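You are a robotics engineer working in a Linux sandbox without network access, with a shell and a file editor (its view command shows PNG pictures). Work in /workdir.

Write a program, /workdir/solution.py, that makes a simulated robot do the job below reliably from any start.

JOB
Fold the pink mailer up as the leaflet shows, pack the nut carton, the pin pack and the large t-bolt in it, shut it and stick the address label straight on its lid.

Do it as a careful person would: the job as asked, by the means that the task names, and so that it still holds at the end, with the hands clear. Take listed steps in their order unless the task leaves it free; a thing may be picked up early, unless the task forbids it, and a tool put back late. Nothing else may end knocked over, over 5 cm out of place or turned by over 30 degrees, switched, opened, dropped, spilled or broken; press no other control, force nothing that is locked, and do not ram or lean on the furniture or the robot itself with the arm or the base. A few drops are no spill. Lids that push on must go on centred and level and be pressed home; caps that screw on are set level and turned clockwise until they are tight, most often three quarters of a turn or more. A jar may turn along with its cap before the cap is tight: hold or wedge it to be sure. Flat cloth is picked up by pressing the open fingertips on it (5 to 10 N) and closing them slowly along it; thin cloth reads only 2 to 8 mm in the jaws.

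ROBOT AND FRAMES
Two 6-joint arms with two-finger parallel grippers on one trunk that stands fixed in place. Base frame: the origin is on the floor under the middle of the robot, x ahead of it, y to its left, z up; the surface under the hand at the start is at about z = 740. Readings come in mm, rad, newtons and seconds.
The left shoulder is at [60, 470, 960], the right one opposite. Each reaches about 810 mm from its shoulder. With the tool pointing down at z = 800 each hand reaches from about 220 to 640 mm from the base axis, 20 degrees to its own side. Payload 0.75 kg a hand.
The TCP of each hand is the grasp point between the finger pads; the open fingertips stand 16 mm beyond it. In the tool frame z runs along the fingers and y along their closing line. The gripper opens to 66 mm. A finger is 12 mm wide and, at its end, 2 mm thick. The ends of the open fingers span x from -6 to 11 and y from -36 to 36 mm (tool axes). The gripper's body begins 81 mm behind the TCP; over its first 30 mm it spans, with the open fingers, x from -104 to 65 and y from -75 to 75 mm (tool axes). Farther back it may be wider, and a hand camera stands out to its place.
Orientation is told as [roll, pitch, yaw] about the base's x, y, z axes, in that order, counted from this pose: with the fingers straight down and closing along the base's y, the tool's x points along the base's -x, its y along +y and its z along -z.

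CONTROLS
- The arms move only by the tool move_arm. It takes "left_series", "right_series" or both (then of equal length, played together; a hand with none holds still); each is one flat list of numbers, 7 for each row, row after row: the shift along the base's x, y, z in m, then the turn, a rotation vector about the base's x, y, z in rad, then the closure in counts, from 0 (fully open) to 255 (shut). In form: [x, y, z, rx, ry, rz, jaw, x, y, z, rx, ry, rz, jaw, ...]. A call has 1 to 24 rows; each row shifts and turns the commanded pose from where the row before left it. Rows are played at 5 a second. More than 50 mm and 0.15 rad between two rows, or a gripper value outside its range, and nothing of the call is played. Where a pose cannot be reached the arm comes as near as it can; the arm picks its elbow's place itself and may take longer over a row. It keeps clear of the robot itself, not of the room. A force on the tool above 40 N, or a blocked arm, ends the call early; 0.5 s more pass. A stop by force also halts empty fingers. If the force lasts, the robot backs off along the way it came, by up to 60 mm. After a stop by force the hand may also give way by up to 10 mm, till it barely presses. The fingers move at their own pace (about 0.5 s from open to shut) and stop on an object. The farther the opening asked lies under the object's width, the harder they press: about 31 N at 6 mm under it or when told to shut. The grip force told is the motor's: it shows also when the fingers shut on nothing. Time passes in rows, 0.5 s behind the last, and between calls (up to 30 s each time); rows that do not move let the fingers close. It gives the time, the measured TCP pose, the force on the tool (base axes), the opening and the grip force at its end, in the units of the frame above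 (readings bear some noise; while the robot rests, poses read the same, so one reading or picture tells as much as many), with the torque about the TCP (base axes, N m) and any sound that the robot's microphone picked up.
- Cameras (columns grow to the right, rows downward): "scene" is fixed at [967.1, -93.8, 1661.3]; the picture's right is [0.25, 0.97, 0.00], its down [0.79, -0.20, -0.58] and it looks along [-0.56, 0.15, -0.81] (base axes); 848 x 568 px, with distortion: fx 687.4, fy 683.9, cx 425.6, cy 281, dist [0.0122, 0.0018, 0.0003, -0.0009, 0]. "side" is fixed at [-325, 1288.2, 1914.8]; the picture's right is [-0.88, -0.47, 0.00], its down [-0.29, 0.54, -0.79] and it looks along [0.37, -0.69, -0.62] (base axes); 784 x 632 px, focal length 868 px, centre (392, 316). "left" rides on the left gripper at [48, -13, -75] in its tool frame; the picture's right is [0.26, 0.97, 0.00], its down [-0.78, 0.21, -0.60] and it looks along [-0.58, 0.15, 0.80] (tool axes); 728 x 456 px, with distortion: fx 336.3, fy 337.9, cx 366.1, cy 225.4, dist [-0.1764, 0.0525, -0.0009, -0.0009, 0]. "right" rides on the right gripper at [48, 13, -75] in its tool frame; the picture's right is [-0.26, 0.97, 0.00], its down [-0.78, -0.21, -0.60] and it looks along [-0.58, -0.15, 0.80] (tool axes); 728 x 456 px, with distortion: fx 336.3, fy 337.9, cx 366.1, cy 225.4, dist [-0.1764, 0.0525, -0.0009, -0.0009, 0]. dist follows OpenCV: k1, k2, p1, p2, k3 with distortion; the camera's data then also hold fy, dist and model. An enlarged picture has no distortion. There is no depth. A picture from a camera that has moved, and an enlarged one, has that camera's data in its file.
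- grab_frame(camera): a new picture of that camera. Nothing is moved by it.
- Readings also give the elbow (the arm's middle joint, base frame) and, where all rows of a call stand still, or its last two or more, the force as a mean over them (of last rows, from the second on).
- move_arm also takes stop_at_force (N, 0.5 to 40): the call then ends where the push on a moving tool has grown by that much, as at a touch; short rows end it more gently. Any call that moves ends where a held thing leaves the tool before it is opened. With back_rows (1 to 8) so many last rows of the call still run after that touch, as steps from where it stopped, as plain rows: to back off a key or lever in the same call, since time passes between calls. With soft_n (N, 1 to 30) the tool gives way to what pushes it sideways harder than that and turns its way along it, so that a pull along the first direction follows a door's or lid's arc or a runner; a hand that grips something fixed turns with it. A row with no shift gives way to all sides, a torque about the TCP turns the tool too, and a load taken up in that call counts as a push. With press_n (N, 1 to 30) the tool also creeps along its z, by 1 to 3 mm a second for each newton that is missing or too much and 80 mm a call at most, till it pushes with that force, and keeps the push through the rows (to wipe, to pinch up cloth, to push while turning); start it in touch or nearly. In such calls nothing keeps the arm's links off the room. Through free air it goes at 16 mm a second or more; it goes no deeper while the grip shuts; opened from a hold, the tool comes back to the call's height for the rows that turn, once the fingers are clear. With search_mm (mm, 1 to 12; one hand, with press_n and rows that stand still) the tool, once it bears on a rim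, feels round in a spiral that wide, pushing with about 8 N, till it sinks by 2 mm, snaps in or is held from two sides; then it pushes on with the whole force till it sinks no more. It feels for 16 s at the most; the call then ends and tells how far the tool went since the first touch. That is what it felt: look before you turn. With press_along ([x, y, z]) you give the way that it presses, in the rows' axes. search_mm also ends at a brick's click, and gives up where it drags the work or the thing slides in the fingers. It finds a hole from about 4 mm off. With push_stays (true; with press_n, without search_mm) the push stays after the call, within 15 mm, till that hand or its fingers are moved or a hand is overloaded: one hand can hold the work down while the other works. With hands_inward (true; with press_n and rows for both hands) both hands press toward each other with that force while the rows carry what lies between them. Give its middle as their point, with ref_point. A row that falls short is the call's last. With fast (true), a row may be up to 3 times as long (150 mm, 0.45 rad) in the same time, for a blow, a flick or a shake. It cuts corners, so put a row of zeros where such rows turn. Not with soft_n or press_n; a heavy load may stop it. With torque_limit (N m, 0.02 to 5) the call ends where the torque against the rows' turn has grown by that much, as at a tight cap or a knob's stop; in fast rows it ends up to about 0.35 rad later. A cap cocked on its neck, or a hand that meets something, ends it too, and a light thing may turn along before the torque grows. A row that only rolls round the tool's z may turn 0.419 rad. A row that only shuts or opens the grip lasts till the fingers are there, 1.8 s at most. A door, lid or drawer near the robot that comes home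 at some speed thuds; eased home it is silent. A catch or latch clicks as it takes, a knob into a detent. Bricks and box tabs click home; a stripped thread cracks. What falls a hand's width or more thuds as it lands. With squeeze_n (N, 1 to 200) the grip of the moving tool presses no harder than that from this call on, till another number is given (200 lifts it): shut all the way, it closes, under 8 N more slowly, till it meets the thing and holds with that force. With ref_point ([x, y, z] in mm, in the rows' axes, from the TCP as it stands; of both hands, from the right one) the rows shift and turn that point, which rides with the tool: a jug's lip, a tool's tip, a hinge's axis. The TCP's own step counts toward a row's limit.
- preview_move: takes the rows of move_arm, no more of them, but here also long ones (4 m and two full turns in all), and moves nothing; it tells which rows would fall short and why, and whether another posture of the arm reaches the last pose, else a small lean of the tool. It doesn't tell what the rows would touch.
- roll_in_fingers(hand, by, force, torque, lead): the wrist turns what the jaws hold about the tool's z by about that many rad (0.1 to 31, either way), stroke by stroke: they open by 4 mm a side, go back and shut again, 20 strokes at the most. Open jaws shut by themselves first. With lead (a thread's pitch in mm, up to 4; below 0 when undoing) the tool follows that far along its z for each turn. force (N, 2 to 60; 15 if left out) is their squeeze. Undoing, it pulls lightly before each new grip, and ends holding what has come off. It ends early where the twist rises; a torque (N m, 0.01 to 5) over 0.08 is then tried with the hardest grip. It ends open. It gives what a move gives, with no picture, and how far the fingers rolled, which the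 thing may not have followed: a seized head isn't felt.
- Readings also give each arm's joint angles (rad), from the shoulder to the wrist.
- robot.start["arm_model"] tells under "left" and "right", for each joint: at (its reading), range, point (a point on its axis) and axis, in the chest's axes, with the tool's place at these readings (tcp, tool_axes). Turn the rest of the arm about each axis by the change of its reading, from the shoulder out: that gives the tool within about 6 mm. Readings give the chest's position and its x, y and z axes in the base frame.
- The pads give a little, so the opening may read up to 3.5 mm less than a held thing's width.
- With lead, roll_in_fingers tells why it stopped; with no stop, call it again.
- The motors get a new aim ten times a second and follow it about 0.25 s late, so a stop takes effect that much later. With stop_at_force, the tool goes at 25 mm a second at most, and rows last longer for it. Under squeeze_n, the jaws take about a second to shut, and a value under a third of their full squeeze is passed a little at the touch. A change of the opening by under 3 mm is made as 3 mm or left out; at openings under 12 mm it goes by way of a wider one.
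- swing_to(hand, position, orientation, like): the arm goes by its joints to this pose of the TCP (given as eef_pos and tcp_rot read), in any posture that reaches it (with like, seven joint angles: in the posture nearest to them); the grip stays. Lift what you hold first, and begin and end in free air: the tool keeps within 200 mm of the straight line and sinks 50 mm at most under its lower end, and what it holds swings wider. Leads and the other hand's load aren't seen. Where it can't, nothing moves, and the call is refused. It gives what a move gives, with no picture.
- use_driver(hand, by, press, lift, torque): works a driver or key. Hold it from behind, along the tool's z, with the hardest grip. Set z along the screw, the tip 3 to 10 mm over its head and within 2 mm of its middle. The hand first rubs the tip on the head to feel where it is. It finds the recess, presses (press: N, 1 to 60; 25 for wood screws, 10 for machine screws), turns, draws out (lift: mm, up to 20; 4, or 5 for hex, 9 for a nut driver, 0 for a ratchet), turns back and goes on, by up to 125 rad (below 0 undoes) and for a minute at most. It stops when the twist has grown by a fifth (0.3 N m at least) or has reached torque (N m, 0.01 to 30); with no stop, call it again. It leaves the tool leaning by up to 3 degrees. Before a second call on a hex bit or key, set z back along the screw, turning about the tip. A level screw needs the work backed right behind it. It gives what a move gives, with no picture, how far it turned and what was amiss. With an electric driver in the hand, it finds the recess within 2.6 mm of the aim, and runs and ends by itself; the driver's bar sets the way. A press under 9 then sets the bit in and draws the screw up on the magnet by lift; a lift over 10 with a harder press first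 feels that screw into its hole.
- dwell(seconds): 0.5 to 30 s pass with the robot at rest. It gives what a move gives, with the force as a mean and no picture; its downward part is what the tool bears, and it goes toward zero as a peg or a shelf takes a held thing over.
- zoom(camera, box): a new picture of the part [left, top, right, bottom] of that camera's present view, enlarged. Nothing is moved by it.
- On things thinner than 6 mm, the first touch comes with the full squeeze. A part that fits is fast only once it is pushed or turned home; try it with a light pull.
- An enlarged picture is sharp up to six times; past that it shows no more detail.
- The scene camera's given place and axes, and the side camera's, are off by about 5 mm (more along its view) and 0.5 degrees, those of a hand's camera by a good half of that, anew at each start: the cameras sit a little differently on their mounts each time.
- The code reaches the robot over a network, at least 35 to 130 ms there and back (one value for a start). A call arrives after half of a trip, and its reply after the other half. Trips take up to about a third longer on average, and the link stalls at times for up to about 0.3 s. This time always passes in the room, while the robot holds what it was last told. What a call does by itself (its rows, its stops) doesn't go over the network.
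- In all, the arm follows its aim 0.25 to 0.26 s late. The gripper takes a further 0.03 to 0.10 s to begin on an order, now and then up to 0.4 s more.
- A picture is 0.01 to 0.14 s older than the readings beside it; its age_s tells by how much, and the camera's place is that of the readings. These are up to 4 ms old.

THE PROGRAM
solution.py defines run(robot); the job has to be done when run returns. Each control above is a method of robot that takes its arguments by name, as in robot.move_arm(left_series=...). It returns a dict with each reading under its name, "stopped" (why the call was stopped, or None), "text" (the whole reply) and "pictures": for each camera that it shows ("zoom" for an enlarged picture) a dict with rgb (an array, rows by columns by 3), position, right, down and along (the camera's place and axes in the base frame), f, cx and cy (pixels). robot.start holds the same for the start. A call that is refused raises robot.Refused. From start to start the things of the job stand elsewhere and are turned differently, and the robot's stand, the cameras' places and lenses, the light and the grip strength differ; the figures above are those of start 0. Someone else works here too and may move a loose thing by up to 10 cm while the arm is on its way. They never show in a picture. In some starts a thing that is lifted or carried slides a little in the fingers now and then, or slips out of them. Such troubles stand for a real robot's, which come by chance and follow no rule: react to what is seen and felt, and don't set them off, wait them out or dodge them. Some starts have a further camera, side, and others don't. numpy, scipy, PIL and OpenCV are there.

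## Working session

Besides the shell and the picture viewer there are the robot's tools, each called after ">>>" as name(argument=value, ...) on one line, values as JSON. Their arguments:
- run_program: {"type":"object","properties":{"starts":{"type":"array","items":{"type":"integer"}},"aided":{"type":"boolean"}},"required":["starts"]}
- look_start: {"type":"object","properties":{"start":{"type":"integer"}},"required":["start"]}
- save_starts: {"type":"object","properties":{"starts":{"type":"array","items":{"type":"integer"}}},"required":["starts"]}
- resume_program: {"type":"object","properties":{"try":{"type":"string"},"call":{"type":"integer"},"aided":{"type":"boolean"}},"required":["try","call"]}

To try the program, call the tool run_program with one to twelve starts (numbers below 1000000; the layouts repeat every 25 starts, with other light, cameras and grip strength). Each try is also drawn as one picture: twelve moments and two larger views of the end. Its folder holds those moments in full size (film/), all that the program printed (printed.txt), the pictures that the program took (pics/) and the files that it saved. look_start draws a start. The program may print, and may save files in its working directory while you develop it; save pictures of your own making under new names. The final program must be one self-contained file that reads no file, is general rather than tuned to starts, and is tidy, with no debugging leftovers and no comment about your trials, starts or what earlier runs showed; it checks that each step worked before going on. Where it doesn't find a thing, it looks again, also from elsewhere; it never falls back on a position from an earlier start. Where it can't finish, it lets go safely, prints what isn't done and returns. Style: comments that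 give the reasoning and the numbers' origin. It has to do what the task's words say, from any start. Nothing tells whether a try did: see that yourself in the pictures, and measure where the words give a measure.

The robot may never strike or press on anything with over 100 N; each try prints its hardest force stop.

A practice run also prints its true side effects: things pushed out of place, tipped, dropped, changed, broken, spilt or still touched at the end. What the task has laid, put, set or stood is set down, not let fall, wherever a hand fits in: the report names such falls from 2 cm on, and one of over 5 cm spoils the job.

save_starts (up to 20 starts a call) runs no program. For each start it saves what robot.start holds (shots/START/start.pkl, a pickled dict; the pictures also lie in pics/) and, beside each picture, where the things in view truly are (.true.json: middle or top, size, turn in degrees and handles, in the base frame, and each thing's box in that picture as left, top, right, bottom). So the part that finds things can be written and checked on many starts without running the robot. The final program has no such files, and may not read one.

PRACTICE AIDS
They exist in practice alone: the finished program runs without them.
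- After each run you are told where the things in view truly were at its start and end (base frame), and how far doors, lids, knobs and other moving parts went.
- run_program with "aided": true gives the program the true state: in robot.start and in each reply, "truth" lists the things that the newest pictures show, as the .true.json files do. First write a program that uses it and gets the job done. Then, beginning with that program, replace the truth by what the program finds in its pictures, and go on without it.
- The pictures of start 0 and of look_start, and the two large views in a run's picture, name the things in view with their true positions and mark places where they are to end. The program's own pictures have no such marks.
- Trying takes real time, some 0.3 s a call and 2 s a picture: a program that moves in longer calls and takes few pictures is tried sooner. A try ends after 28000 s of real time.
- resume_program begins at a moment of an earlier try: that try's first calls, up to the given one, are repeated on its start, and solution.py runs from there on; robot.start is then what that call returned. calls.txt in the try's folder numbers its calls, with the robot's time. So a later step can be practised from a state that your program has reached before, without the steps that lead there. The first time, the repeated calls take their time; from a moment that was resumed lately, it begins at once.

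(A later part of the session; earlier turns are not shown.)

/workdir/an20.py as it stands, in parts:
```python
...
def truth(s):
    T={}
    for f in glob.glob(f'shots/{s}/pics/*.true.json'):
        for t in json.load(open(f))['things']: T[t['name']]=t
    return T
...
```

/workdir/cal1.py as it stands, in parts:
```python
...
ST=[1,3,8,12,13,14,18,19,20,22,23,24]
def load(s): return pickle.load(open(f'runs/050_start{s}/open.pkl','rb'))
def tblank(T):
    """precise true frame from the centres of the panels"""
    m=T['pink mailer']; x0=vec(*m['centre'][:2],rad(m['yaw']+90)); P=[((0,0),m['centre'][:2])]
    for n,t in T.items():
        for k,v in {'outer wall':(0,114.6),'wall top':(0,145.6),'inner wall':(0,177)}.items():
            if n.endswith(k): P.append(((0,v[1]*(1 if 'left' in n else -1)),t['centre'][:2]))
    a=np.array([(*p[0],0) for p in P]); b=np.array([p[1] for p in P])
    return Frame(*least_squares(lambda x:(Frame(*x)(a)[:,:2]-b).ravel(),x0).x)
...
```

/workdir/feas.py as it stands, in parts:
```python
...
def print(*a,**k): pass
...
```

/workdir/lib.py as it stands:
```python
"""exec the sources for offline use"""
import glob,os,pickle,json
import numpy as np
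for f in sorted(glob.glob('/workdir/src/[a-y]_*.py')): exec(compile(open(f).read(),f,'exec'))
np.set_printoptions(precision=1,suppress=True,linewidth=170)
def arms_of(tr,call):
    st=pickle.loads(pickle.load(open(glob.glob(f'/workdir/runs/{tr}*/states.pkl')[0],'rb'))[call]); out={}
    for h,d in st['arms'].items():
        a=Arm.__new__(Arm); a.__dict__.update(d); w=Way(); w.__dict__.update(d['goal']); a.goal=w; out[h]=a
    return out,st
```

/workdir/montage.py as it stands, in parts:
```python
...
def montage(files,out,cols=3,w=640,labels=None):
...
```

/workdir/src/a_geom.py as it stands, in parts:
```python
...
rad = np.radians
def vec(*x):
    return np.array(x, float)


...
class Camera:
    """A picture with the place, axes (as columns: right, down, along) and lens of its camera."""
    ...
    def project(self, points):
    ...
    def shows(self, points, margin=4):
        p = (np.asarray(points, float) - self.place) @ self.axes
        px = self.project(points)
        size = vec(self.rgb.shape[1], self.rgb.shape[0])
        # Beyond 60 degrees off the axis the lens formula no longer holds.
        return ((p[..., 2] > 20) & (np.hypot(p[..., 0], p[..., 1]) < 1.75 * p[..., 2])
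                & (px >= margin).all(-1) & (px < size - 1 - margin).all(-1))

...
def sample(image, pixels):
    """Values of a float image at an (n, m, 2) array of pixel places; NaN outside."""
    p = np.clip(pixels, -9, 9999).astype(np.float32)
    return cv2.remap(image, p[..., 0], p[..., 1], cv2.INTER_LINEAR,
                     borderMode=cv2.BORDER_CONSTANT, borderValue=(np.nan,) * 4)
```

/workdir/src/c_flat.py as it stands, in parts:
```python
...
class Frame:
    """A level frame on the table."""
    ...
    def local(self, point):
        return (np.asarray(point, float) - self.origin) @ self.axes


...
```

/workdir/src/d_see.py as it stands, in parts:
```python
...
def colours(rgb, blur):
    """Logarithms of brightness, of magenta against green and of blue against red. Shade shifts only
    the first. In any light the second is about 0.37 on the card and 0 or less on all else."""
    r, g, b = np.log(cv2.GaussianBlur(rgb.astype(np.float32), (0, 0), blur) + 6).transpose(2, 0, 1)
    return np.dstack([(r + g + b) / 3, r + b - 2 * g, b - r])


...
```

```bash
cd /workdir; cat src/g_pack.py src/h_label.py; cat feas.py; cat mock.py
```

```text
# ---------------------------------------------------------------------------------------------
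# Packing and shutting.
# ---------------------------------------------------------------------------------------------
class Item:
    """size: length, width, height; the grip is `balance` from the middle, where the item is `waist` wide."""

    def __init__(self, name, size, waist, balance, squeeze, place):
        self.name, self.size, self.waist, self.balance, self.squeeze, self.place = name, vec(*size), waist, balance, squeeze, place
        half = self.size / 2
        self.rims = block_rims((-half[0], -half[1], 0), (half[0], half[1], self.size[2]), 15)


ITEMS = [Item('nut carton', (78, 30, 17), 30, 0, 8, 0), Item('pin pack', (70, 20, 18), 20, 3, 8, -39),
         Item('large t-bolt', (90, 34, 16), 16, 9, 25, 40)]


def pack(rig, mailer, item, lies):
    """Takes an item from where it lies (a frame at the middle of its foot) into the box."""
    def grip(frame, swing, opening):
        axes = axes_across(frame.way(0, 1, 0), *swing)
        return Way(frame(item.balance, 0, 3 + 5.5 * abs(axes[2, 0])), axes, jaw_for(item.waist + opening))

    def ways(option):
        swing, spin = option
        goal = Frame(*mailer.frame(3, item.place, 0)[:2], mailer.frame.yaw + spin, TABLE + CARD)
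        return grip(lies, swing, 22), grip(goal, swing, 6)

    def stroke(option):
        take, put = ways(option)
        return [backed_off(take, 45), take, backed_off(take, 65), backed_off(put, 80), backed_off(put, 40), put]

    card = mailer.cloud()
    hand, plan = best_hand(rig, [(cost, (swing, spin)) for cost, swing in swings(0.6, 0.1) for spin in (0, np.pi)],
                           stroke, card, item.name)
    arm, (take, put) = rig[hand], ways(plan.option)
    go_home(rig, other_hand(hand), card)
    travel(rig, hand, plan.poses[0].q, take.jaw, card)
    rig.move({hand: backed_off(take, 20)}, step=15, squeeze_n=item.squeeze)
    rig.settle([hand], 1.2, 2)
    rig.move({hand: [take] + [Way(jaw=SHUT)] * 8}, step=8, free=False)
    print('   gripped', err(rig, hand))
    arm.load = (lies(item.rims) - take.tip) @ take.axes
    rig.move({hand: [Way(take.tip + by * UP) for by in (10, 65)]}, step=14)
    travel(rig, hand, plan.poses[3].q, card=card)
    rig.settle([hand], 1.5, 2)
    DBG(rig, 'over', cams=('scene', hand))
    rig.move({hand: Way(put.tip + 8 * UP)}, step=14)
    rig.settle([hand], 1.5, 1)
    rig.move({hand: [Way(put.tip - 0.5 * UP)] * 2 + [Way(jaw=put.jaw)] * 6}, step=3, free=False)
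    arm.load = np.zeros((0, 3))
    DBG(rig, 'put', cams=('scene', hand))
    rig.move({hand: backed_off(put, 80)}, step=14)


class LidPinch(Pinch):
    """Holds the upright lid from the side, across the crease of a wing."""
    force = 6

    def __init__(self, mailer, side):
        super().__init__(mailer, 'lid', [(u, 58 * SIDE[side]) for u in (172, 160)], 36, [side + ' wing', 'back'])
        self.outward = mailer.frame.way(0, SIDE[side], 0)

    def options(self, hand):
        return [(0.15 * i + (abs(lean) - 1.1) ** 2, (spot, (lean, flip))) for i, spot in enumerate(self.spots)
                for lean in (-1.5, -1.3, -1.1, -0.9, 0.9, 1.1, 1.3, 1.5) for flip in (1, -1)]

    def stroke(self, hand, option):
        way = super().stroke(hand, option)[-1]
        return [Way(way.tip + by * self.outward, way.axes, way.jaw) for by in (85, 55, 25, 0)]

    def release(self, rig, hand):
        let_go(rig, hand, self.opening, 85 * self.outward)


def wall_pinch(mailer, side):
    """A hold on a finished side wall."""
    s = SIDE[side]
    return Pinch(mailer, side + ' outer', [(u, s * (85.5 + 32)) for u in (-25, -10, -35)], 26,
                 [side + part for part in (' top', ' inner', ' front ear', ' back ear')], mailer.frame(-10, 55 * s, 0))


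def fold_on_lid(rig, hand, mailer, name, places, radius, hold, end, seconds):
    """Folds the flap or a wing of the upright lid. Both fingers start behind it; the front one takes
    it round, and the back one stays behind the lid to squeeze against."""
    _, point, out, _ = PANELS[name]
    axes = mailer.placing('lid')[0]
    outward, inward, start = axes @ vec(*out, 0), axes[:, 2], mailer.angles[name]

    def ways(option):
        place, swing, flip = option
        origin = mailer.point('lid', flat(place))
        tool = tool_axes(-turn(swing * inward) @ outward, flip * inward)

        def way(angle, clear=0.0):
            ray, back = (outward * np.cos(rad(a)) + inward * np.sin(rad(a)) for a in (angle, angle - 90))
            tip = origin + radius * ray + (np.interp(angle, (60, 120), (2.5, CARD / 2)) + clear) * back
            opening = max((tip - origin) @ inward, 0) + np.interp(angle, (90, 130, 175), (20, 4, CARD / 2))
            return Way(tip - inward * opening / 2, tool, jaw_for(opening))

        near, left = way(start, 10), way(0.5 * end, 12)
        enter = [Way(near.tip + 45 * outward, tool, near.jaw), near]
        leave = [way(a, 2) for a in np.linspace(end, 0.6 * end, 4)] + [left, Way(left.tip + 40 * outward, tool, left.jaw)]
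        return enter, [way(a) for a in np.linspace(start, end, 13)], leave

    def stroke(option):
        enter, fold, leave = ways(option)
        return [enter[0], *fold[::3], leave[-1]]

    options = [(0.15 * i + swing ** 2, (place, swing, flip)) for i, place in enumerate(places)
               for swing in np.arange(-0.8, 0.81, 0.2) for flip in (1, -1)]
    enter, fold, leave = ways(with_holder(rig, [hand], mailer, name, options, stroke, hold, (0, 90), ['lid'])[1])
    rig.move({hand: enter[1]}, step=15, squeeze_n=15)
    rig.settle([hand], 2, 1)
    STEP(rig, hand, fold + [Way()] * int(2 + 5 * seconds), name, step=12, free=False)
    rig.move({hand: leave}, step=16, free=False)
    hold.release(rig, other_hand(hand))


def on_lid(mailer, angle, reach, v):
    """A point on the outside of the lid. A push on the lid leans the back wall in by a degree."""
    return mailer.bent({'back': 91, 'lid': angle}).point('lid', (111.5 + reach, v, 0))


def lid_options():
    return [(abs(v) / 40 + 2 * cost, (v, swing)) for v in (-15, 0, 15) for cost, swing in swings(0.6)]


def lower_lid(rig, mailer):
    """Pushes the lid down so far that it stays half shut, with its wings in the box."""
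    def ways(option):
        v, swing = option
        axes = axes_across(mailer.frame.way(1, 0, 0), *swing)
        # Sliding down the lid, the fingers also press the box on the table, which keeps it in place.
        return [finger_way(on_lid(mailer, a, np.interp(a, (0, 45), (90, 68)), v) + mailer.frame.way(3, 0, 0), axes, 0, 0)
                for a in np.linspace(mailer.angles['lid'] - 8, 74, 10)]

    def stroke(option):
        way = ways(option)
        return [backed_off(way[0], 50), *way[::3], backed_off(way[-1], 80)]

    hand, plan = best_hand(rig, lid_options(), stroke, (), 'lid')
    way = ways(plan.option)
    go_home(rig, other_hand(hand), mailer.cloud())
    travel(rig, hand, plan.poses[0].q, SHUT, mailer.cloud())
    rig.move({hand: way[0]}, step=15)
    STEP(rig, hand, way[1:] + [Way()] * 20, 'lower', n=1, step=10, free=False)
    rig.move({hand: backed_off(way[-1], 80)}, step=15)


class Backstop:
    """Shut fingertips behind the back wall, which keep the box from sliding away."""
    touched = ['back', 'lid']

    def __init__(self, mailer):
        self.mailer = mailer

    def options(self, hand):
        return [(abs(v) / 100 + (lean - 0.6) ** 2 + (back - 0.3) ** 2, (v, lean, back, roll)) for v in (0, 15)
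                for lean in (0.4, 0.7, 1.0) for back in (-0.1, 0.1, 0.3) for roll in np.arange(4) * np.pi / 2]

    def stroke(self, hand, option):
        v, lean, back, roll = option
        s, frame = SIDE[hand], self.mailer.frame
        body = frame.way(np.sin(back), s * np.cos(back) * np.sin(lean), np.cos(back) * np.cos(lean))
        axes = tool_axes(-body, frame.way(1, 0, 0)) @ about_z(roll)
        way = Way(frame(68, s * v, 49), axes, SHUT)
        # It is the flank of the fingers that meets the wall's upper edge.
        way.tip -= frame.way(hand_gap(way, frame([(53.5, s * (v + by), 58) for by in range(0, 70, 3)])), 0, 0)
        return [Way(way.tip + frame.way(*by), axes, SHUT) for by in ((15, 0, 45), (12, 0, 0), (0, 0, 0))]

    def take(self, rig, hand, way):
        rig.move({hand: Way(way.tip + self.mailer.frame.way(7, 0, 0))}, step=15)
        rig.settle([hand], 1.5, 1)
        rig.move({hand: way}, step=4, rest=1)

    def release(self, rig, hand):
        rig.move({hand: [Way(rig[hand].goal.tip + self.mailer.frame.way(15, 0, up)) for up in (0, 45)]}, step=15)


def shut_lid(rig, mailer):
    """The back finger lowers the lid while the front one bends the flap in till it is past the front wall."""
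    lid, flap = mailer.angles['lid'], mailer.angles['flap']

    def ways(option):
        v, (sideways, flip) = option

        def pressing(angle, reach, tilt, opening=66, push=0):
            closing = mailer.frame.way(np.cos(rad(tilt)), 0, np.sin(rad(tilt)))
            return finger_way(on_lid(mailer, angle, reach, v), axes_across(closing, sideways, flip), flip, opening,
                              push=-push * UP)

        def tucking(angle, bend, reach, radius):
            bent = mailer.bent({'back': 91, 'lid': angle, 'flap': bend})
            push = np.interp(bend, (flap, 110), (0, 3)) * bent.placing('flap')[0][:, 2]
            return pair_way(on_lid(mailer, angle, reach, v), bent.point('flap', (215.5 + radius, v, 0)), sideways, flip, push=push)

        high = min(lid + 2, 50)
        tuck = [tucking(*at) for at in ((lid, flap - 8, 78, 35), (high, 85, 76, 38), (high, 105, 73, 38), (high + 4, 124, 70, 37),
                                        (60, 124, 70, 35), (68, 116, 69, 30))]
        press = [pressing(69, 71, 15, 56), pressing(77, 78, 8), pressing(84, 86, 3), pressing(89, 90, 2),
                 pressing(89, 90, 2, push=8)]
        return tuck, press

    def stroke(option):
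        tuck, press = ways(option)
        return [backed_off(tuck[0], 45), *tuck[::3], press[-1], backed_off(press[-1], 40)]

    hold = Backstop(mailer)
    hand, option = with_holder(rig, SIDE, mailer, 'lid', lid_options(), stroke, hold, (lid, 90), list(PANELS)[1:])
    tuck, press = ways(option)
    rig.move({hand: backed_off(tuck[0], 8)}, step=15, squeeze_n=8)
    rig.settle([hand], 1.5, 2)
    STEP(rig, hand, tuck, 'tuck', n=7, step=10, free=False)
    STEP(rig, hand, press, 'press', n=3, step=8, free=False)
    rig.robot.dwell(seconds=5)
    rig.move({hand: backed_off(press[-2], 40)}, step=8)
    DBG(rig, 'off')
    hold.release(rig, other_hand(hand))


# ---------------------------------------------------------------------------------------------
# The label. Its frame lies at the middle of the free end, with x toward the feeder.
# ---------------------------------------------------------------------------------------------
LABEL_LENGTH, LABEL_WIDTH, LABEL_LEVEL, GRIP_DEPTH = 80.0, 60.0, 815.0, 10.0


def label_axes(frame, pitch, swing):
    return axes_across(frame.way(np.sin(pitch), 0, np.cos(pitch)), *swing)


def lower_finger_way(frame, pitch, swing, x, z, opening, order=None):
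    """The waypoint that has the tip of the finger under the label at x and z of the frame."""
    axes = label_axes(frame, pitch, swing)
    return Way(frame(x, 0, z) + swing[1] * axes[:, 1] * opening / 2, axes, jaw_for(opening if order is None else order))


def take_label(rig, label):
    """The lower finger lifts the free end till it lies along the finger; then the upper one closes."""
    def ways(option):
        pitch, swing = option
        into, across = vec(np.cos(pitch), -np.sin(pitch)), vec(np.sin(pitch), np.cos(pitch))

        def way(edge, opening=50):
            return lower_finger_way(label, pitch, swing, *(edge + GRIP_DEPTH * into), opening)

        arc = [20 * vec(1 - np.cos(a), np.sin(a)) for a in np.linspace(0, 0.8 * pitch, 6)]
        come = [way(vec(-10, 50)), way(vec(-10, 0)), way(-3 * across)]
        close = [way(arc[-1], opening) for opening in (36, 22, 10, 0)] + [Way(jaw=SHUT)] * 5
        peel = [way(arc[-1] + by, 0) for by in ((5, 12), (18, 38), (30, 62), (26, 105))]
        return come, [way(edge) for edge in arc], close, peel

    def stroke(option):
        come, lift, close, peel = ways(option)
        return [come[0], come[1], lift[-1], close[3], peel[-1]]

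    options = [(2 * (pitch - 0.7) + cost, (pitch, swing)) for pitch in np.arange(0.7, 1.41, 0.1) for cost, swing in swings(0.6)]
    plan = choose(rig, 'right', options, stroke, limit=12)
    if not plan:
        raise Trouble('the right hand cannot get at the label')
    PLAN('label', 'right', plan)
    come, lift, close, peel = ways(plan.option)
    hand = 'right'
    travel(rig, hand, plan.poses[0].q, come[0].jaw)
    rig.move({hand: come[1]}, step=12, squeeze_n=12)
    rig.settle([hand], 1.2, 2)
    LSTEP(rig, hand, come[2:], 'come', step=5)
    LSTEP(rig, hand, lift, 'lift', step=4)
    LSTEP(rig, hand, close, 'close', step=8)
    for w in peel:
        LSTEP(rig, hand, [w], 'peel', step=6, free=False)
    return plan.option


def lay_label(rig, mailer, grip):
    """Sets the far end of the label on the lid and rolls the rest down from there."""
    hand, (pitch, swing) = 'right', grip
    free = LABEL_LENGTH - GRIP_DEPTH
    lid = Frame(*mailer.frame(LABEL_LENGTH / 2, -22, 0)[:2], mailer.frame.yaw, TABLE + 58.5)

    def ways(last):
        def way(slope, tilt, clear=0.0, opening=0):
            chord = free * (1 - 0.07 * (tilt - slope) ** 2 * min(slope / 0.35, 1))
            return lower_finger_way(lid, tilt, swing, -chord * np.cos(slope), chord * np.sin(slope) + clear, opening)

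        start = max(last, 0.9)
        come = [way(start + 0.05, start, clear) for clear in (50, 6)]
        lay = [way(s, np.interp(s, (0.3, start), (last, start))) for s in np.linspace(start + 0.05, 0.07, 12)]
        return come, lay

    def stroke(last):
        come, lay = ways(last)
        return [come[0], *lay[::4], lay[-1], Way(lay[-1].tip + lid.way(-15, 0, 10), lay[-1].axes, jaw_for(20))]

    plan = choose(rig, hand, [(tilt - 0.6, tilt) for tilt in np.arange(0.6, 1.3, 0.1)], stroke, limit=12)
    PLAN('lay', 'right', plan)
    come, lay = ways(plan.option)
    travel(rig, hand, plan.poses[0].q, card=mailer.cloud())
    rig.move({hand: come[1]}, step=12)
    rig.settle([hand], 1.2, 2)
    LDBG(rig, 'come')
    for part in (lay[:2], lay[2:6], lay[6:9], lay[9:]):
        LSTEP(rig, hand, part, 'lay', step=5)
    end = lay[-1]
    c = swing[1] * end.axes[:, 1]
    LSTEP(rig, hand, [Way(end.tip + c * o / 2, jaw=jaw_for(o)) for o in (4, 8, 12, 16, 16, 16)], 'open', step=5)
    end = rig[hand].goal
    for by in ((-6, 0, 0), (-14, 0, 1), (-30, 0, 6)):
        LSTEP(rig, hand, [Way(end.tip + lid.way(*by))], 'away', step=3)
    rig.move({hand: backed_off(rig[hand].goal, 50)})
    LDBG(rig, 'up', 100)
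"""dry-run costs of each step at a pose of the mailer: feas.py out.pkl part parts stage"""
from lib import *
import sys,time,builtins
class Robot:
    def __init__(r):
        r.q={h:vec(.7,0,1.5,0,1.6,.7) for h in SIDE};r.op={h:66 for h in SIDE}; r.start=r.reply()
    def reply(r,**k):
        d=dict(text='heard: click, click',stopped=None,pictures={})
        for h in SIDE:
            p,R=forward(h,r.q[h]);d.update({h+'_eef_pos':p,h+'_tcp_rot':Rotation.from_matrix(R@DOWN_TOOL).as_euler('xyz'),h+'_joint angles':np.insert(r.q[h],2,0),h+'_opening':r.op[h],h+'_contact_force':np.zeros(3),h+'_torque':np.zeros(3),h+'_gripper_force':0})
        return d
    def dwell(r,seconds): return r.reply()
class Dry(Rig):
    def move(s,paths,**k):
        for h,p in paths.items():
            a=s[h]
            for w in (p if isinstance(p,(list,tuple)) else [p]):
                g=a.goal; a.goal=g=Way(g.tip if w.tip is None else w.tip,g.axes if w.axes is None else w.axes,g.jaw if w.jaw is None else w.jaw)
                q=a.joints_for(g.tip,g.axes,a.q)
                if q is None or (q<JOINT_MIN).any() or (q>JOINT_MAX).any(): raise Trouble('reach')
                a.q=q
        s.reply=s.robot.reply(); s.clicks+=2; return True
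    def settle(s,*a,**k): pass
COST=[]
def PLAN(what,hand,*plans): COST.append((what,hand,sum(p.cost for p in plans),[p.option for p in plans]))
def DBG(*a,**k): pass
LDBG=DBG
def STEP(rig,hand,ways,name,n=None,**k): rig.move({hand:ways})
LSTEP=STEP
def err(*a): return ''
def survey(rig,M,*a): return M
def print(*a,**k): pass
def steps(stage):
    if stage=='flat':
        for h in SIDE: yield h[0]+'in',lambda r,M:pinch_lift(r,M,h+' inner',56.8,(0,),5.5,45,10),{h+' inner':20}
        yield 'Flift',lambda r,M:pinch_lift(r,M,'front',58.3,(-40,40,-65,65),3.5,30,12),{'front':10}
        yield 'Ffold',lambda r,M:fold_over(r,M,'front',58.3,(-35,35,-55,55),[(22,20),(22,50)],143,8),{'front':85}
        for h in SIDE: yield h[0]+'Fe',lambda r,M:fold_front_ear(r,h,M),{h+' front ear':92}
        for h in SIDE:
            n=h+' back ear'
            yield h[0]+'Bl',lambda r,M:pinch_lift(r,M,n,49,(0,),12,35,9),{n:15}
            yield h[0]+'Bf',lambda r,M:fold_over(r,M,n,49,(0,),[(80,20),(30,20),(30,50),(30,110)],178,.5,inset=10),{n:92}
        def form(h):
            def f(r,M):
                o=other_hand(h); M=raise_back(r,h,M); roll_side(r,o,M); let_go(r,h); go_home(r,h,M.cloud())
                roll_side(r,h,M.bent({o+' outer':90,o+' top':90,o+' inner':90}))
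            return f
        for h in SIDE: yield 'form'+h[0],form(h),{}
    else:
        for h in SIDE: yield h[0]+'flap',lambda r,M:fold_on_lid(r,h,M,'flap',[(215.5,v*SIDE[h]) for v in(30,45)],40,LidPinch(M,other_hand(h)),118,2),{}
        for h,s in SIDE.items(): yield h[0]+'wing',lambda r,M:fold_on_lid(r,h,M.bent({'flap':63}),h+' wing',[(u,77.5*s) for u in(150,158)],36,wall_pinch(M,other_hand(h)),175,0),{'flap':63,h+' wing':88}
        yield 'lower',lambda r,M:lower_lid(r,M),{'lid':41}
        yield 'shut',lambda r,M:shut_lid(r,M),{'lid':90,'flap':90}
        def lay(r,M):
            r['right'].goal.jaw=SHUT; lay_label(r,M,(.8,(0,FLIP)))
        for FLIP in (1,-1): yield 'lay%d'%FLIP,lay,{}
BOX={'front':90,'back':90,**{f'{h} {p}':90 for h in SIDE for p in('front ear','back ear','outer','top','inner')}}
def dry(x,y,yaw,stage,room=None,only=None):
    M=Mailer(Frame(x,y,rad(yaw))).bent(BOX if stage=='box' else {}); out={}
    for name,act,after in steps(stage):
        if only is None or name in only:
            rig=Dry(Robot()); set_lookouts(rig,M.frame); COST.clear()
            if room is not None: rig.room=room
            for a in rig.arms.values(): a.q=a.lookout; a.goal=Way(*a.pose(),OPEN)
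            try: act(rig,M); out[name]=(max(c[2] for c in COST),''.join(c[1][0] for c in COST),list(COST))
            except (Trouble,AttributeError) as e: out[name]=(99,str(e),list(COST))
        M=M.bent(after)
    return out
def line(o): return ' '.join('%s %s'%(k,'%.1f%s'%v[:2] if v[0]<99 else 'X' if 'get at' in v[1] else 'X('+v[1][:9]+')') for k,v in o.items())
import lib
if __name__=='__main__':
    lib.__dict__.update({k:globals()[k] for k in('PLAN','DBG','LDBG','STEP','LSTEP','err','survey','print')})
    stage=sys.argv[1]
    for p in sys.argv[2:]:
        p=eval(p); t=time.time(); builtins.print(p,line(dry(*p,stage)),'%.0fs'%(time.time()-t),flush=True)
else: lib.__dict__.update({k:globals()[k] for k in('PLAN','DBG','LDBG','STEP','LSTEP','err','survey','print')})
"""kinematic dry run of solution.py: python3 mock.py [start]"""
import sys,pickle,runpy,json,glob,os,time,numpy as np
s=int(sys.argv[1]) if len(sys.argv)>1 else 0
os.makedirs('/tmp/mock',exist_ok=True);os.chdir('/tmp/mock')
G={};exec(compile(open('/workdir/solution.py').read(),'solution.py','exec'),G);globals().update({k:G[k] for k in('forward','inverse','turn','Rotation','DOWN_TOOL','SIDE')})
class Robot:
    Refused=RuntimeError
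    def __init__(r):
        r.start=pickle.load(open(f'/workdir/shots/{s}/start.pkl','rb'));r.start['mock']=True
        r.start['truth']=[t for f in glob.glob(f'/workdir/shots/{s}/pics/*.true.json') for t in json.load(open(f))['things']]
        r.q={h:np.delete(r.start[h+'_joint angles'],2) for h in SIDE};r.op={h:66 for h in SIDE};r.t=0
        if G['STATE']: r.q={h:G['STATE']['arms'][h]['aim'] for h in SIDE}
    def reply(r,**k):
        d=dict(text='heard: click, click',stopped=None,time_s=r.t,pictures={},**{})
        for h in SIDE:
            p,R=forward(h,r.q[h]);d.update({h+'_eef_pos':p,h+'_tcp_rot':Rotation.from_matrix(R@DOWN_TOOL).as_euler('xyz'),h+'_joint angles':np.insert(r.q[h],2,0),h+'_opening':r.op[h],h+'_contact_force':np.zeros(3),h+'_torque':np.zeros(3),h+'_gripper_force':0})
        d.update(k);return d
    def move_arm(r,**k):
        for h in SIDE:
            if h+'_series' in k:
                rows=np.reshape(k[h+'_series'],(-1,7));assert len(rows)<=24
                for w in rows:
                    assert np.linalg.norm(w[:3])<=.05 and np.linalg.norm(w[3:6])<=.15 and 0<=w[6]<=255,w
                    p,R=forward(h,r.q[h]);r.q[h]=inverse(h,p+w[:3]*1e3,turn(w[3:6])@R,r.q[h]);r.op[h]=66*(1-w[6]/255)
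        r.t+=.2*len(rows)+.7;return r.reply()
    def grab_frame(r,camera): return r.reply(pictures={camera:r.start['pictures'][camera]})
    def zoom(r,camera,box): return r.reply(pictures={'zoom':r.start['pictures'][camera]})
    def dwell(r,seconds): return r.reply()
G['camera_from_blank']=lambda *a:None
def _fit(rig,views,blank): return G['true_frame'](rig.robot),np.zeros(1)
G['fit_arms']=_fit
if os.path.exists('/workdir/mock_more.py'): exec(open('/workdir/mock_more.py').read())
t=time.time();G['run'](Robot());print('cpu',round(time.time()-t,1))
```

```bash
cd /workdir; cat e40.py cal1.py mos.py an20.py lib.py montage.py; ls runs/050_start3; ls v | tail -20
```

```text
WHY[0]=0
def run(robot):
    robot=Spy(robot); rig=Rig(robot); CAMS.update(robot.start['pictures']); D={}
    try:
        M=calibrate(rig); B=M.frame; T=true_frame(robot); print('true',T.origin,np.degrees(T.yaw),'t',robot.t)
        EXTRA.update(B=(*B.origin[:2],B.yaw),cams={k:dict(v,rgb=np.zeros(v['rgb'].shape[:2]+(0,),'u1')) for k,v in CAMS.items()})
        D['B']=EXTRA['B']; D['scene']=pk(rig.look('scene')); print('== call',robot.n)
        for h,pts in(('left',[(400,300),(650,50)]),('right',[(380,-420),(650,-200)])):
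            for i,p in enumerate(pts):
                ok=look_down(rig,h,vec(*p,TABLE),460); print(h,p,ok,rig[h].pose()[0])
                D[h,i]=pk(rig.look(h))
                if i==0:
                    t=robot.truth['nut carton' if h=='left' else 'address label']['centre']; P=vec(*t)+block_rims((-110,-110,0),(110,110,0),30)*(1 if h=='left' else .8)
                    look_down(rig,h,vec(*t),420 if h=='left' else 300); D[h,'z']=pk(rig.look_at(h,P))
            go_home(rig,h)
    finally:
        D['truth']=robot.truth; D['views']=VIEWS; D['arms']=dev_state(rig)['arms']; pickle.dump(D,open('open.pkl','wb'))
from lib import *
ST=[1,3,8,12,13,14,18,19,20,22,23,24]
def load(s): return pickle.load(open(f'runs/050_start{s}/open.pkl','rb'))
def tblank(T):
    """precise true frame from the centres of the panels"""
    m=T['pink mailer']; x0=vec(*m['centre'][:2],rad(m['yaw']+90)); P=[((0,0),m['centre'][:2])]
    for n,t in T.items():
        for k,v in {'outer wall':(0,114.6),'wall top':(0,145.6),'inner wall':(0,177)}.items():
            if n.endswith(k): P.append(((0,v[1]*(1 if 'left' in n else -1)),t['centre'][:2]))
    a=np.array([(*p[0],0) for p in P]); b=np.array([p[1] for p in P])
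    return Frame(*least_squares(lambda x:(Frame(*x)(a)[:,:2]-b).ravel(),x0).x)
if __name__=='__main__':
    out={}
    for s in ST:
        D=load(s); B=tblank(D['truth']); V=[]
        for h,st,pic,ok in D['views']:
            told=Camera(pic); f=camera_from_blank(told,B); c=f[0]
            told=Camera(dict(pic,rgb=pic['rgb'][:,:,:0])); V.append((h,st,told.picture,c.place,c.axes,f[1]))
        out[s]=((*B.origin[:2],B.yaw),V)
    pickle.dump(out,open('cal1.pkl','wb'))
from cal1 import *
def arms(D):
    out={}
    for h,d in D['arms'].items():
        a=Arm.__new__(Arm); a.__dict__.update(d); w=Way(); w.__dict__.update(d['goal']); a.goal=w; out[h]=a
    return out
def allcams(D):
    A=arms(D); return [A[h].true_camera(Camera(p),st) for h,st,p,ok in D['views']]+[Camera(*D[h,i]) for h in SIDE for i in(0,1)]
if __name__=='__main__':
  ims=[]
  for s in ST:
    D=load(s); X,Y=np.meshgrid(np.arange(900,100,-2.5),np.arange(640,-640,-2.5),indexing='ij'); P=np.stack([X,Y,0*X+740],-1); L=[]
    for c in allcams(D):
        v=sample(c.rgb.astype('f4'),c.project(P)); v[~c.shows(P)|(v.mean(2)<45)]=np.nan; L.append(v)
    import warnings; warnings.simplefilter('ignore')
    im=np.nan_to_num(np.nanmedian(L,0)).astype('u1')[...,::-1].copy()
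    for x in range(200,900,100): cv2.line(im,(0,int((900-x)/2.5)),(512,int((900-x)/2.5)),(0,255,0) if x==600 else (90,160,90))
    cv2.line(im,(256,0),(256,320),(90,160,90));cv2.putText(im,str(s),(10,20),0,.7,(0,255,255),2);ims.append(im)
  cv2.imwrite('v/a.png',np.vstack([np.hstack(ims[i:i+3]) for i in range(0,len(ims),3)]))
from lib import *
def truth(s):
    T={}
    for f in glob.glob(f'shots/{s}/pics/*.true.json'):
        for t in json.load(open(f))['things']: T[t['name']]=t
    return T
def start(s): return pickle.load(open(f'shots/{s}/start.pkl','rb'))
def tframe(T): m=T['pink mailer']; return Frame(*m['centre'][:2],rad(m['yaw']+90))
if __name__=='__main__':
  for s in range(25):
    T=truth(s); B=tframe(T); S=start(s); out=''
    for n,p in S['pictures'].items():
        c=Camera(p); P=B(flat(np.vstack([inside(PANELS[k][3],8,12) for k in('base','lid','back','left outer','right outer')])))
        Q=B(OUTLINE+25*OUTWARD); Q=Q[Q[:,0]>260]
        r=[]
        for X in P,Q:
            X=X[c.shows(X)]
            if len(X)<20: r.append(None); continue
            v=sample(c.rgb.astype(np.float32),c.project(X)[None])[0]; v=v[v.mean(1)>70]
            if len(v)<10: r.append(None); continue
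            l=np.log(v+4); r.append(np.r_[np.median(l[:,0]-l[:,1]),np.median(l[:,2]-l[:,1]),np.median(v.mean(1))])
        if r[0] is not None and r[1] is not None: out+=' %s P(%.2f %.2f %3d) T(%.2f %.2f %3d)'%(n[:2],*r[0],*r[1])
    print(s,out)
"""exec the sources for offline use"""
import glob,os,pickle,json
import numpy as np
for f in sorted(glob.glob('/workdir/src/[a-y]_*.py')): exec(compile(open(f).read(),f,'exec'))
np.set_printoptions(precision=1,suppress=True,linewidth=170)
def arms_of(tr,call):
    st=pickle.loads(pickle.load(open(glob.glob(f'/workdir/runs/{tr}*/states.pkl')[0],'rb'))[call]); out={}
    for h,d in st['arms'].items():
        a=Arm.__new__(Arm); a.__dict__.update(d); w=Way(); w.__dict__.update(d['goal']); a.goal=w; out[h]=a
    return out,st
import sys,cv2,numpy as np
def montage(files,out,cols=3,w=640,labels=None):
    ims=[]
    for i,f in enumerate(files):
        im=cv2.imread(f) if isinstance(f,str) else f
        h=int(im.shape[0]*w/im.shape[1]); im=cv2.resize(im,(w,h),interpolation=cv2.INTER_AREA)
        t=labels[i] if labels else (f[-28:] if isinstance(f,str) else str(i))
        cv2.putText(im,t,(4,16),0,0.5,(0,0,0),3);cv2.putText(im,t,(4,16),0,0.5,(0,255,255),1)
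        ims.append(im)
    H=max(i.shape[0] for i in ims)
    ims=[np.pad(i,((0,H-i.shape[0]),(0,0),(0,0))) for i in ims]
    while len(ims)%cols: ims.append(np.zeros_like(ims[0]))
    cv2.imwrite(out,np.vstack([np.hstack(ims[i:i+cols]) for i in range(0,len(ims),cols)]))
if __name__=='__main__':
    montage(sys.argv[4:],sys.argv[1],int(sys.argv[2]),int(sys.argv[3]))
calls.txt
film
film.png
open.pkl
pics
printed.txt
solution.py
states.pkl
a.png
b.png
blank_rect.png
```

```bash
cd /workdir; (python3 feas.py box 360,0,0 360,-70,0 360,-140,0 340,-140,-16 400,0,0 320,0,0 300,0,0 360,70,0 340,-70,-20 > /tmp/feas_box.txt 2>&1 &) ; cat > t3.py <<'E'
from mos import *
from montage import montage
ims=[];lab=[]
for s in (3,13,14,20):
    D=load(s)
    for k in [('left',0),('left','z'),('right','z')]:
        ims.append(D[k][0]['rgb'][...,::-1].copy()); lab.append(str((s,k)))
montage(ims,'v/a.png',3,600,lab)
E
python3 t3.py
```

```text
(no output)
```

View /workdir/v/a.png

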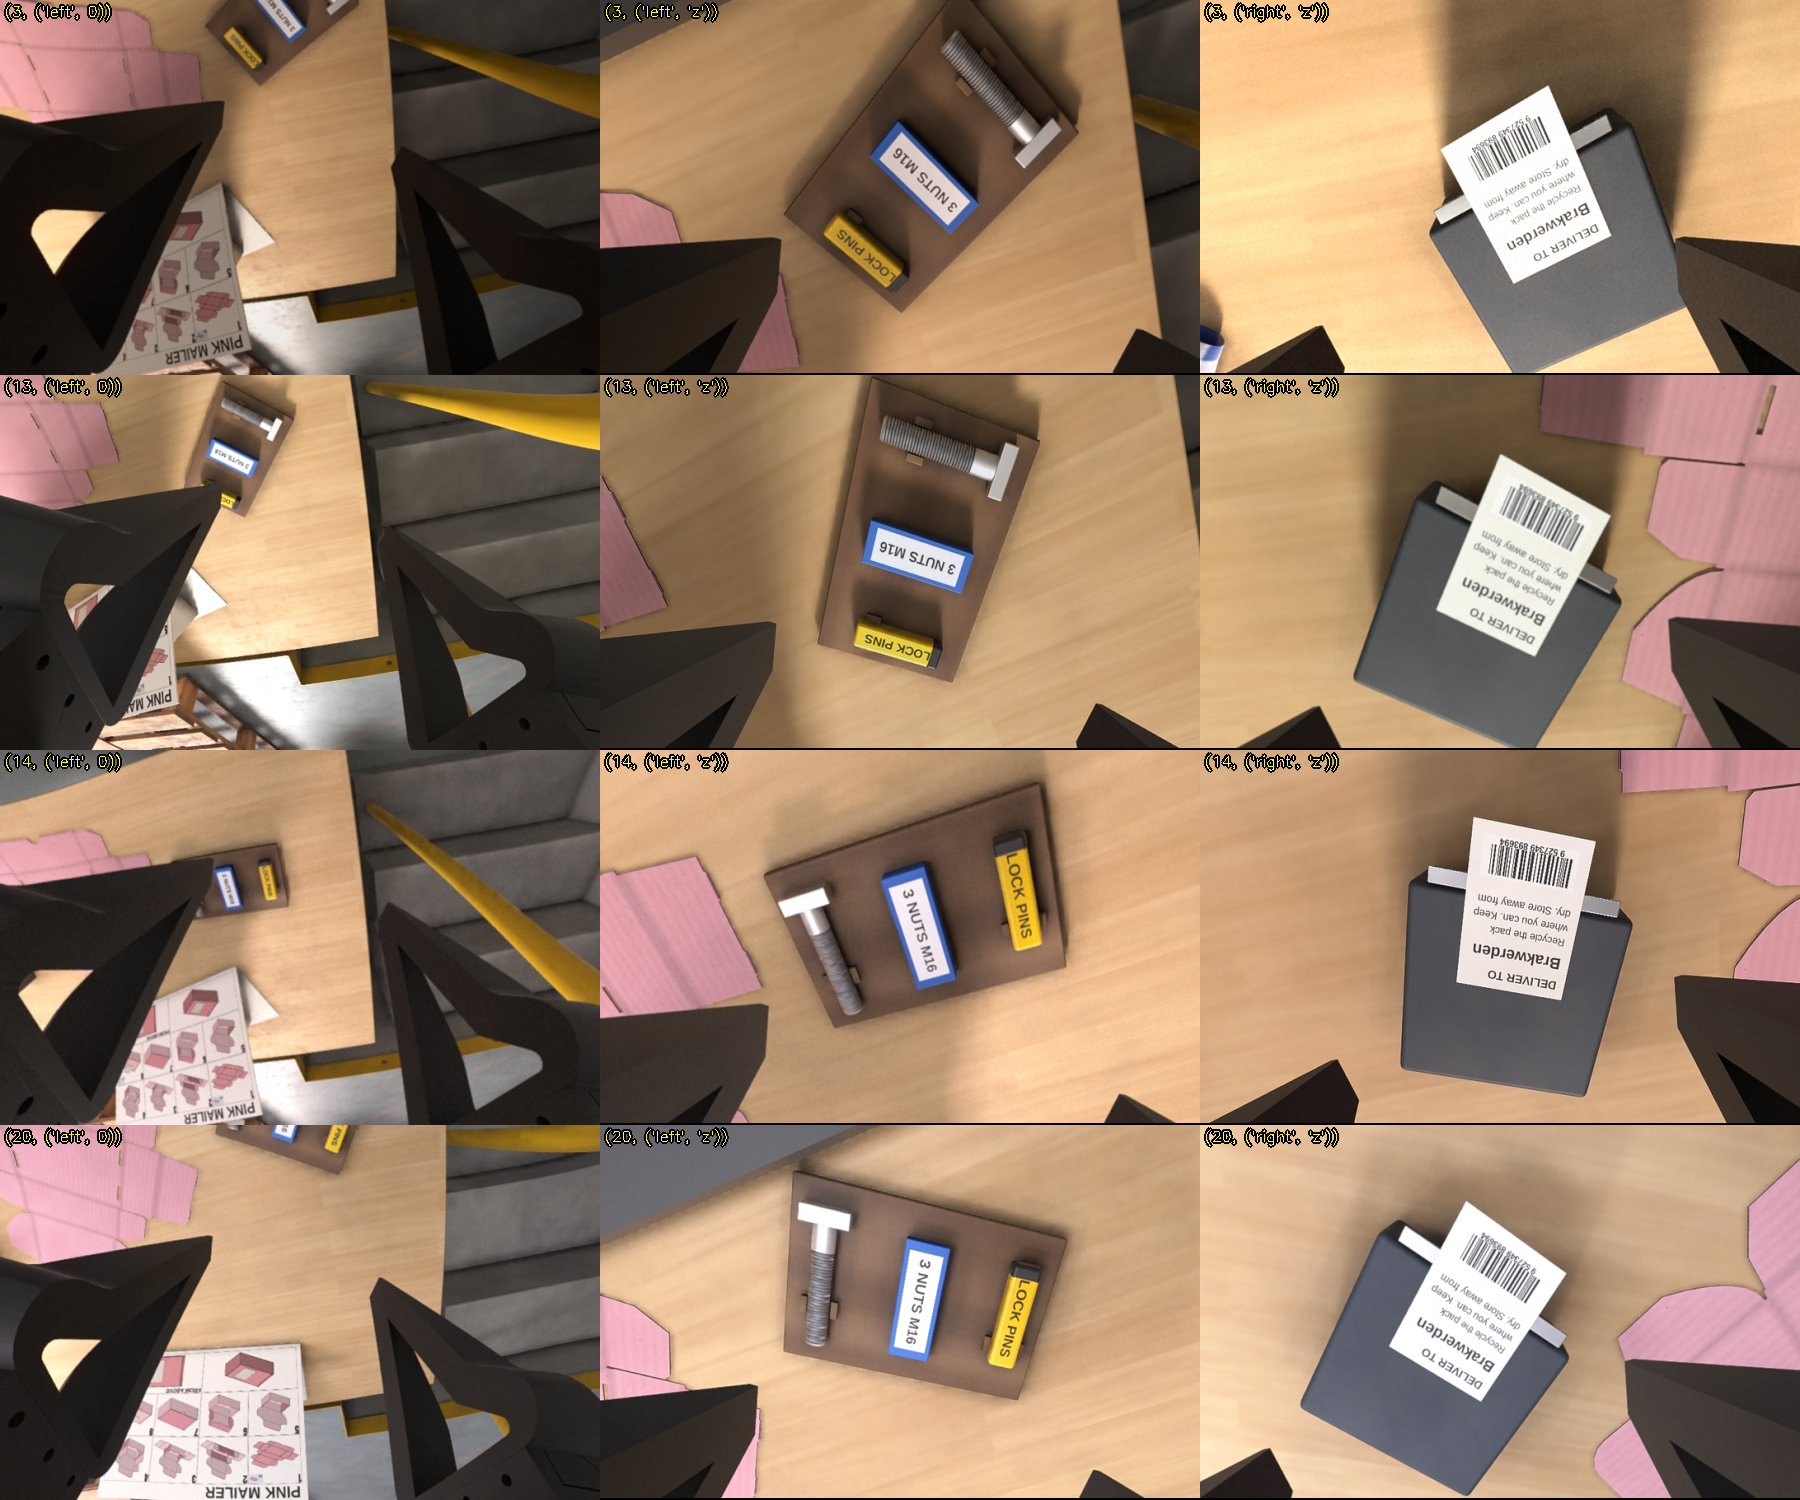

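```bash
cd /workdir; cat > t3.py <<'E'
from mos import *
np.set_printoptions(precision=2,suppress=True,linewidth=200)
def med(c,P,blur=1.5):
    P=P[c.shows(P)]
    if not len(P): return vec(0,0,0)
    return np.median(sample(colours(c.rgb,blur),c.project(P)[None])[0],0)
f=lambda v:'%.1f %5.2f %5.2f'%tuple(v)
print('   table | board | blue | yellow | bolt shank| head || table | label | feeder')
for s in ST:
    D=load(s); T=D['truth']; c=Camera(*D['left','z']); B=tblank(T); Bc=Frame(*D['B'])
    def fr(n):
        t=T[n]; return Frame(*Bc(B.local(vec(*t['centre'])))[:2],rad(t['yaw']-90)+Bc.yaw-B.yaw,t['foot_top_z'][0])
    C,P,Bo=fr('nut carton'),fr('pin pack'),fr('large t-bolt'); g=np.linspace(-1,1,9)
    out=[med(c,C([(x,y*100,-12) for x in(-85,85) for y in g])),med(c,C([(x*40,y,0) for x in g for y in(-35,35)])),med(c,C([(x*30,y,17) for x in g for y in(-13,13)])),med(c,P([(x*20,y,18) for x in g for y in(-7,7)])),med(c,Bo([(x*20,0,15) for x in g])),med(c,Bo([(40,y*12,16) for y in g]))]
    c=Camera(*D['right','z']); t=T['address label']; L=Frame(*Bc(B.local(vec(*t['centre'])))[:2],rad(t['yaw']+90)+Bc.yaw-B.yaw,815)
    out+=[med(c,L([(x,y*100,-75) for x in(-90,150) for y in g])),med(c,L([(x*30,y,0) for x in g for y in(-26,26)])),med(c,L([(60,y*40,0) for y in g]))]
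    print('%2d'%s,' | '.join(map(f,out)))
print(T['large t-bolt'],T['pin pack'],T['address label'],list(T))
E
python3 t3.py; cat /tmp/feas_box.txt
```

```text
   table | board | blue | yellow | bolt shank| head || table | label | feeder
 1 5.0 -0.13 -0.47 | 4.5 -0.00 -0.42 | 4.9  0.14  0.35 | 5.1 -0.70 -1.03 | 4.9 -0.00 -0.03 | 5.6  0.00 -0.00 | 5.2 -0.11 -0.52 | 5.6 -0.03 -0.04 | 4.6  0.01 -0.01
 3 4.9 -0.10 -0.59 | 4.2  0.03 -0.54 | 5.0  0.15 -0.03 | 4.6 -0.66 -1.19 | 4.8  0.04 -0.10 | 5.2  0.03 -0.09 | 5.3 -0.13 -0.45 | 5.6 -0.00  0.00 | 4.8  0.01 -0.02
 8 4.9 -0.07 -0.51 | 4.4  0.05 -0.51 | 4.7  0.16  0.75 | 5.0 -0.61 -0.99 | 4.9  0.05 -0.05 | 5.4  0.04 -0.04 | 5.1 -0.05 -0.48 | 5.5  0.02 -0.06 | 4.4  0.07  0.02
12 5.1 -0.08 -0.48 | 4.4  0.05 -0.43 | 4.9  0.18  0.44 | 4.8 -0.96 -1.41 | 5.1  0.05  0.04 | 5.5  0.04  0.00 | 5.3 -0.07 -0.46 | 5.6 -0.00 -0.01 | 4.7  0.04  0.06
13 5.0 -0.10 -0.53 | 4.2  0.03 -0.50 | 4.9  0.12  0.70 | 5.1 -0.68 -0.89 | 4.7  0.02 -0.03 | 5.2  0.01 -0.06 | 5.2 -0.11 -0.46 | 5.5 -0.04 -0.05 | 4.5 -0.02  0.02
14 5.1 -0.05 -0.48 | 4.5  0.07 -0.43 | 4.9  0.23  0.61 | 4.9 -1.16 -1.64 | 5.0  0.10 -0.06 | 5.6  0.00  0.00 | 5.1 -0.03 -0.46 | 5.5  0.03 -0.06 | 4.5  0.08  0.03
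18 5.0 -0.09 -0.51 | 4.4  0.02 -0.46 | 4.8  0.15  0.77 | 4.9 -0.91 -1.34 | 4.7  0.03 -0.01 | 5.6 -0.00  0.00 | 5.2 -0.07 -0.51 | 5.5 -0.02 -0.08 | 4.5  0.03 -0.03
19 5.2 -0.06 -0.47 | 4.7  0.06 -0.42 | 5.2  0.09  0.03 | 5.0 -0.59 -0.80 | 5.0  0.06 -0.02 | 5.6 -0.00 -0.00 | 5.4 -0.08 -0.36 | 5.6 -0.00 -0.00 | 4.8  0.06  0.05
20 5.3 -0.04 -0.41 | 4.8  0.07 -0.37 | 5.1  0.12  0.10 | 4.8 -0.76 -1.14 | 4.9  0.08  0.03 | 5.6 -0.00  0.00 | 5.3 -0.02 -0.35 | 5.6  0.00  0.00 | 4.6  0.09  0.16
22 5.0 -0.15 -0.51 | 4.4 -0.04 -0.46 | 4.9  0.09  0.70 | 5.0 -0.99 -1.28 | 4.6 -0.02 -0.01 | 5.5 -0.03 -0.00 | 5.1 -0.10 -0.49 | 5.4 -0.02 -0.05 | 4.5  0.01  0.03
23 5.0 -0.06 -0.44 | 4.5  0.05 -0.41 | 4.9  0.19  0.59 | 5.0 -0.84 -1.21 | 4.7  0.06  0.05 | 5.2  0.05  0.01 | 5.2 -0.06 -0.36 | 5.5  0.01  0.03 | 4.6  0.05  0.16
24 4.9 -0.09 -0.56 | 4.1  0.02 -0.51 | 4.6  0.18  0.72 | 5.0 -0.84 -1.18 | 4.5  0.03 -0.06 | 5.4  0.02 -0.03 | 5.3 -0.07 -0.47 | 5.6 -0.01 -0.02 | 4.7  0.04 -0.01
{'name': 'large t-bolt', 'centre': [350.0, 164.0, 760.0], 'size': [34.0, 90.0, 16.0], 'yaw': 174.0, 'tilt': 0, 'foot_top_z': [752.0, 768.0], 'call': 49} {'name': 'pin pack', 'centre': [489.0, 153.0, 761.0], 'size': [20.0, 70.0, 18.0], 'yaw': 174.0, 'tilt': 0, 'foot_top_z': [752.0, 770.0], 'call': 49} {'name': 'address label', 'centre': [399.0, -450.0, 815.0], 'size': [60.0, 80.0, 0.0], 'yaw': -125.0, 'tilt': 0, 'foot_top_z': [814.0, 816.0], 'call': 49} ['pink mailer', 'nut carton', 'inside', 'pin pack', 'large t-bolt', 'address label', 'right back ear', 'right lid wing', 'back wall', 'right outer wall', 'lid', 'label feeder', 'right wall top', 'right inner wall', 'tuck flap', 'right front ear', 'front wall', 'left outer wall', 'left back ear', 'sample board', 'left inner wall', 'left wall top', 'left front ear',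 'left lid wing']
(360, 0, 0) lflap 0.3l rflap 0.3r lwing 2.3l rwing 3.8r lower 0.3r shut 0.5r lay1 X('NoneType) lay-1 0.1r 3s
(360, -70, 0) lflap 0.5l rflap 0.2r lwing 2.4l rwing 3.8r lower 0.0r shut X(reach) lay1 X('NoneType) lay-1 0.1r 3s
(360, -140, 0) lflap 2.6l rflap 0.2r lwing 2.7l rwing 3.8r lower 0.0r shut X(reach) lay1 X('NoneType) lay-1 0.1r 2s
(340, -140, -16) lflap X rflap 0.1r lwing 4.4l rwing 3.7r lower 0.0r shut X(reach) lay1 0.5r lay-1 0.4r 2s
(400, 0, 0) lflap 0.5l rflap 0.5r lwing 2.3l rwing 3.2r lower 0.7l shut X(reach) lay1 0.7r lay-1 0.1r 2s
(320, 0, 0) lflap 0.2l rflap 0.2r lwing 4.5l rwing 5.6r lower 0.1r shut 0.5r lay1 X('NoneType) lay-1 0.5r 3s
(300, 0, 0) lflap 0.2l rflap 0.2r lwing 4.5l rwing 5.6r lower 0.1r shut 3.3r lay1 X('NoneType) lay-1 0.5r 3s
(360, 70, 0) lflap 0.2l rflap 0.5r lwing 2.3l rwing 3.8r lower 0.0l shut X(reach) lay1 0.9r lay-1 0.1r 3s
(340, -70, -20) lflap 3.2l rflap 0.1r lwing 4.3l rwing 3.8r lower 0.0r shut 1.2l lay1 0.5r lay-1 0.4r 3s
```

```bash
cd /workdir; cat > t3.py <<'E'
from mos import *
from an20 import truth
for s in range(25):
    T=truth(s); t=T['address label']; L=Frame(*t['centre'][:2],rad(t['yaw']+90),815); f=T['label feeder']; b=T['sample board']; Bd=Frame(*b['centre'][:2],rad(b['yaw']))
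    if s%3==0: print(s,L.local(f['centre']),f['size'],f['yaw']-t['yaw'],f['foot_top_z'],b['size'],b['foot_top_z'],[(Bd.local(T[n]['centre'])[:2].round().tolist(),(T[n]['yaw']-b['yaw'])%360) for n in('nut carton','pin pack','large t-bolt')])
D=load(3); z=D['left','z'][0]; o=D['left',0][0]; print({k:v for k,v in z.items() if k!='rgb'}); print(Camera(*D['left','z']).axes)
# rectified top views for measuring
D=load(13); T=D['truth']; B=tblank(T); Bc=Frame(*D['B']); ims=[]
for n,c,z,y0 in(('nut carton',D['left','z'],769,-90),('pin pack',D['left','z'],770,-90),('large t-bolt',D['left','z'],766,-90),('address label',D['right','z'],815,90)):
    t=T[n]; F=Frame(*Bc(B.local(vec(*t['centre'])))[:2],rad(t['yaw']+y0)+Bc.yaw-B.yaw,z); c=Camera(*c); k=.25 if n[0]!='a' else .5
    X,Y=np.meshgrid(np.arange(-220,220)*k,np.arange(160,-160,-1)*k); im=np.nan_to_num(sample(c.rgb.astype('f4'),c.project(F(np.stack([X,Y,0*X],-1))))).astype('u1')[...,::-1].copy()
    for i in range(-200,201,40): im[:8,220+i]=0;im[-8:,220+i]=0
    for i in range(-120,121,40): im[160+i,:8]=0
    im[158:163,220]=(0,0,255);im[160,218:223]=(0,0,255);ims.append(im)
cv2.imwrite('v/a.png',np.vstack([np.hstack(ims[:2]),np.hstack(ims[2:])]))
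E
python3 t3.py
```

```text
Traceback (most recent call last):
  File "/workdir/t3.py", line 4, in <module>
    T=truth(s); t=T['address label']; L=Frame(*t['centre'][:2],rad(t['yaw']+90),815); f=T['label feeder']; b=T['sample board']; Bd=Frame(*b['centre'][:2],rad(b['yaw']))
                                                                                        ~^^^^^^^^^^^^^^^^
KeyError: 'label feeder'
```

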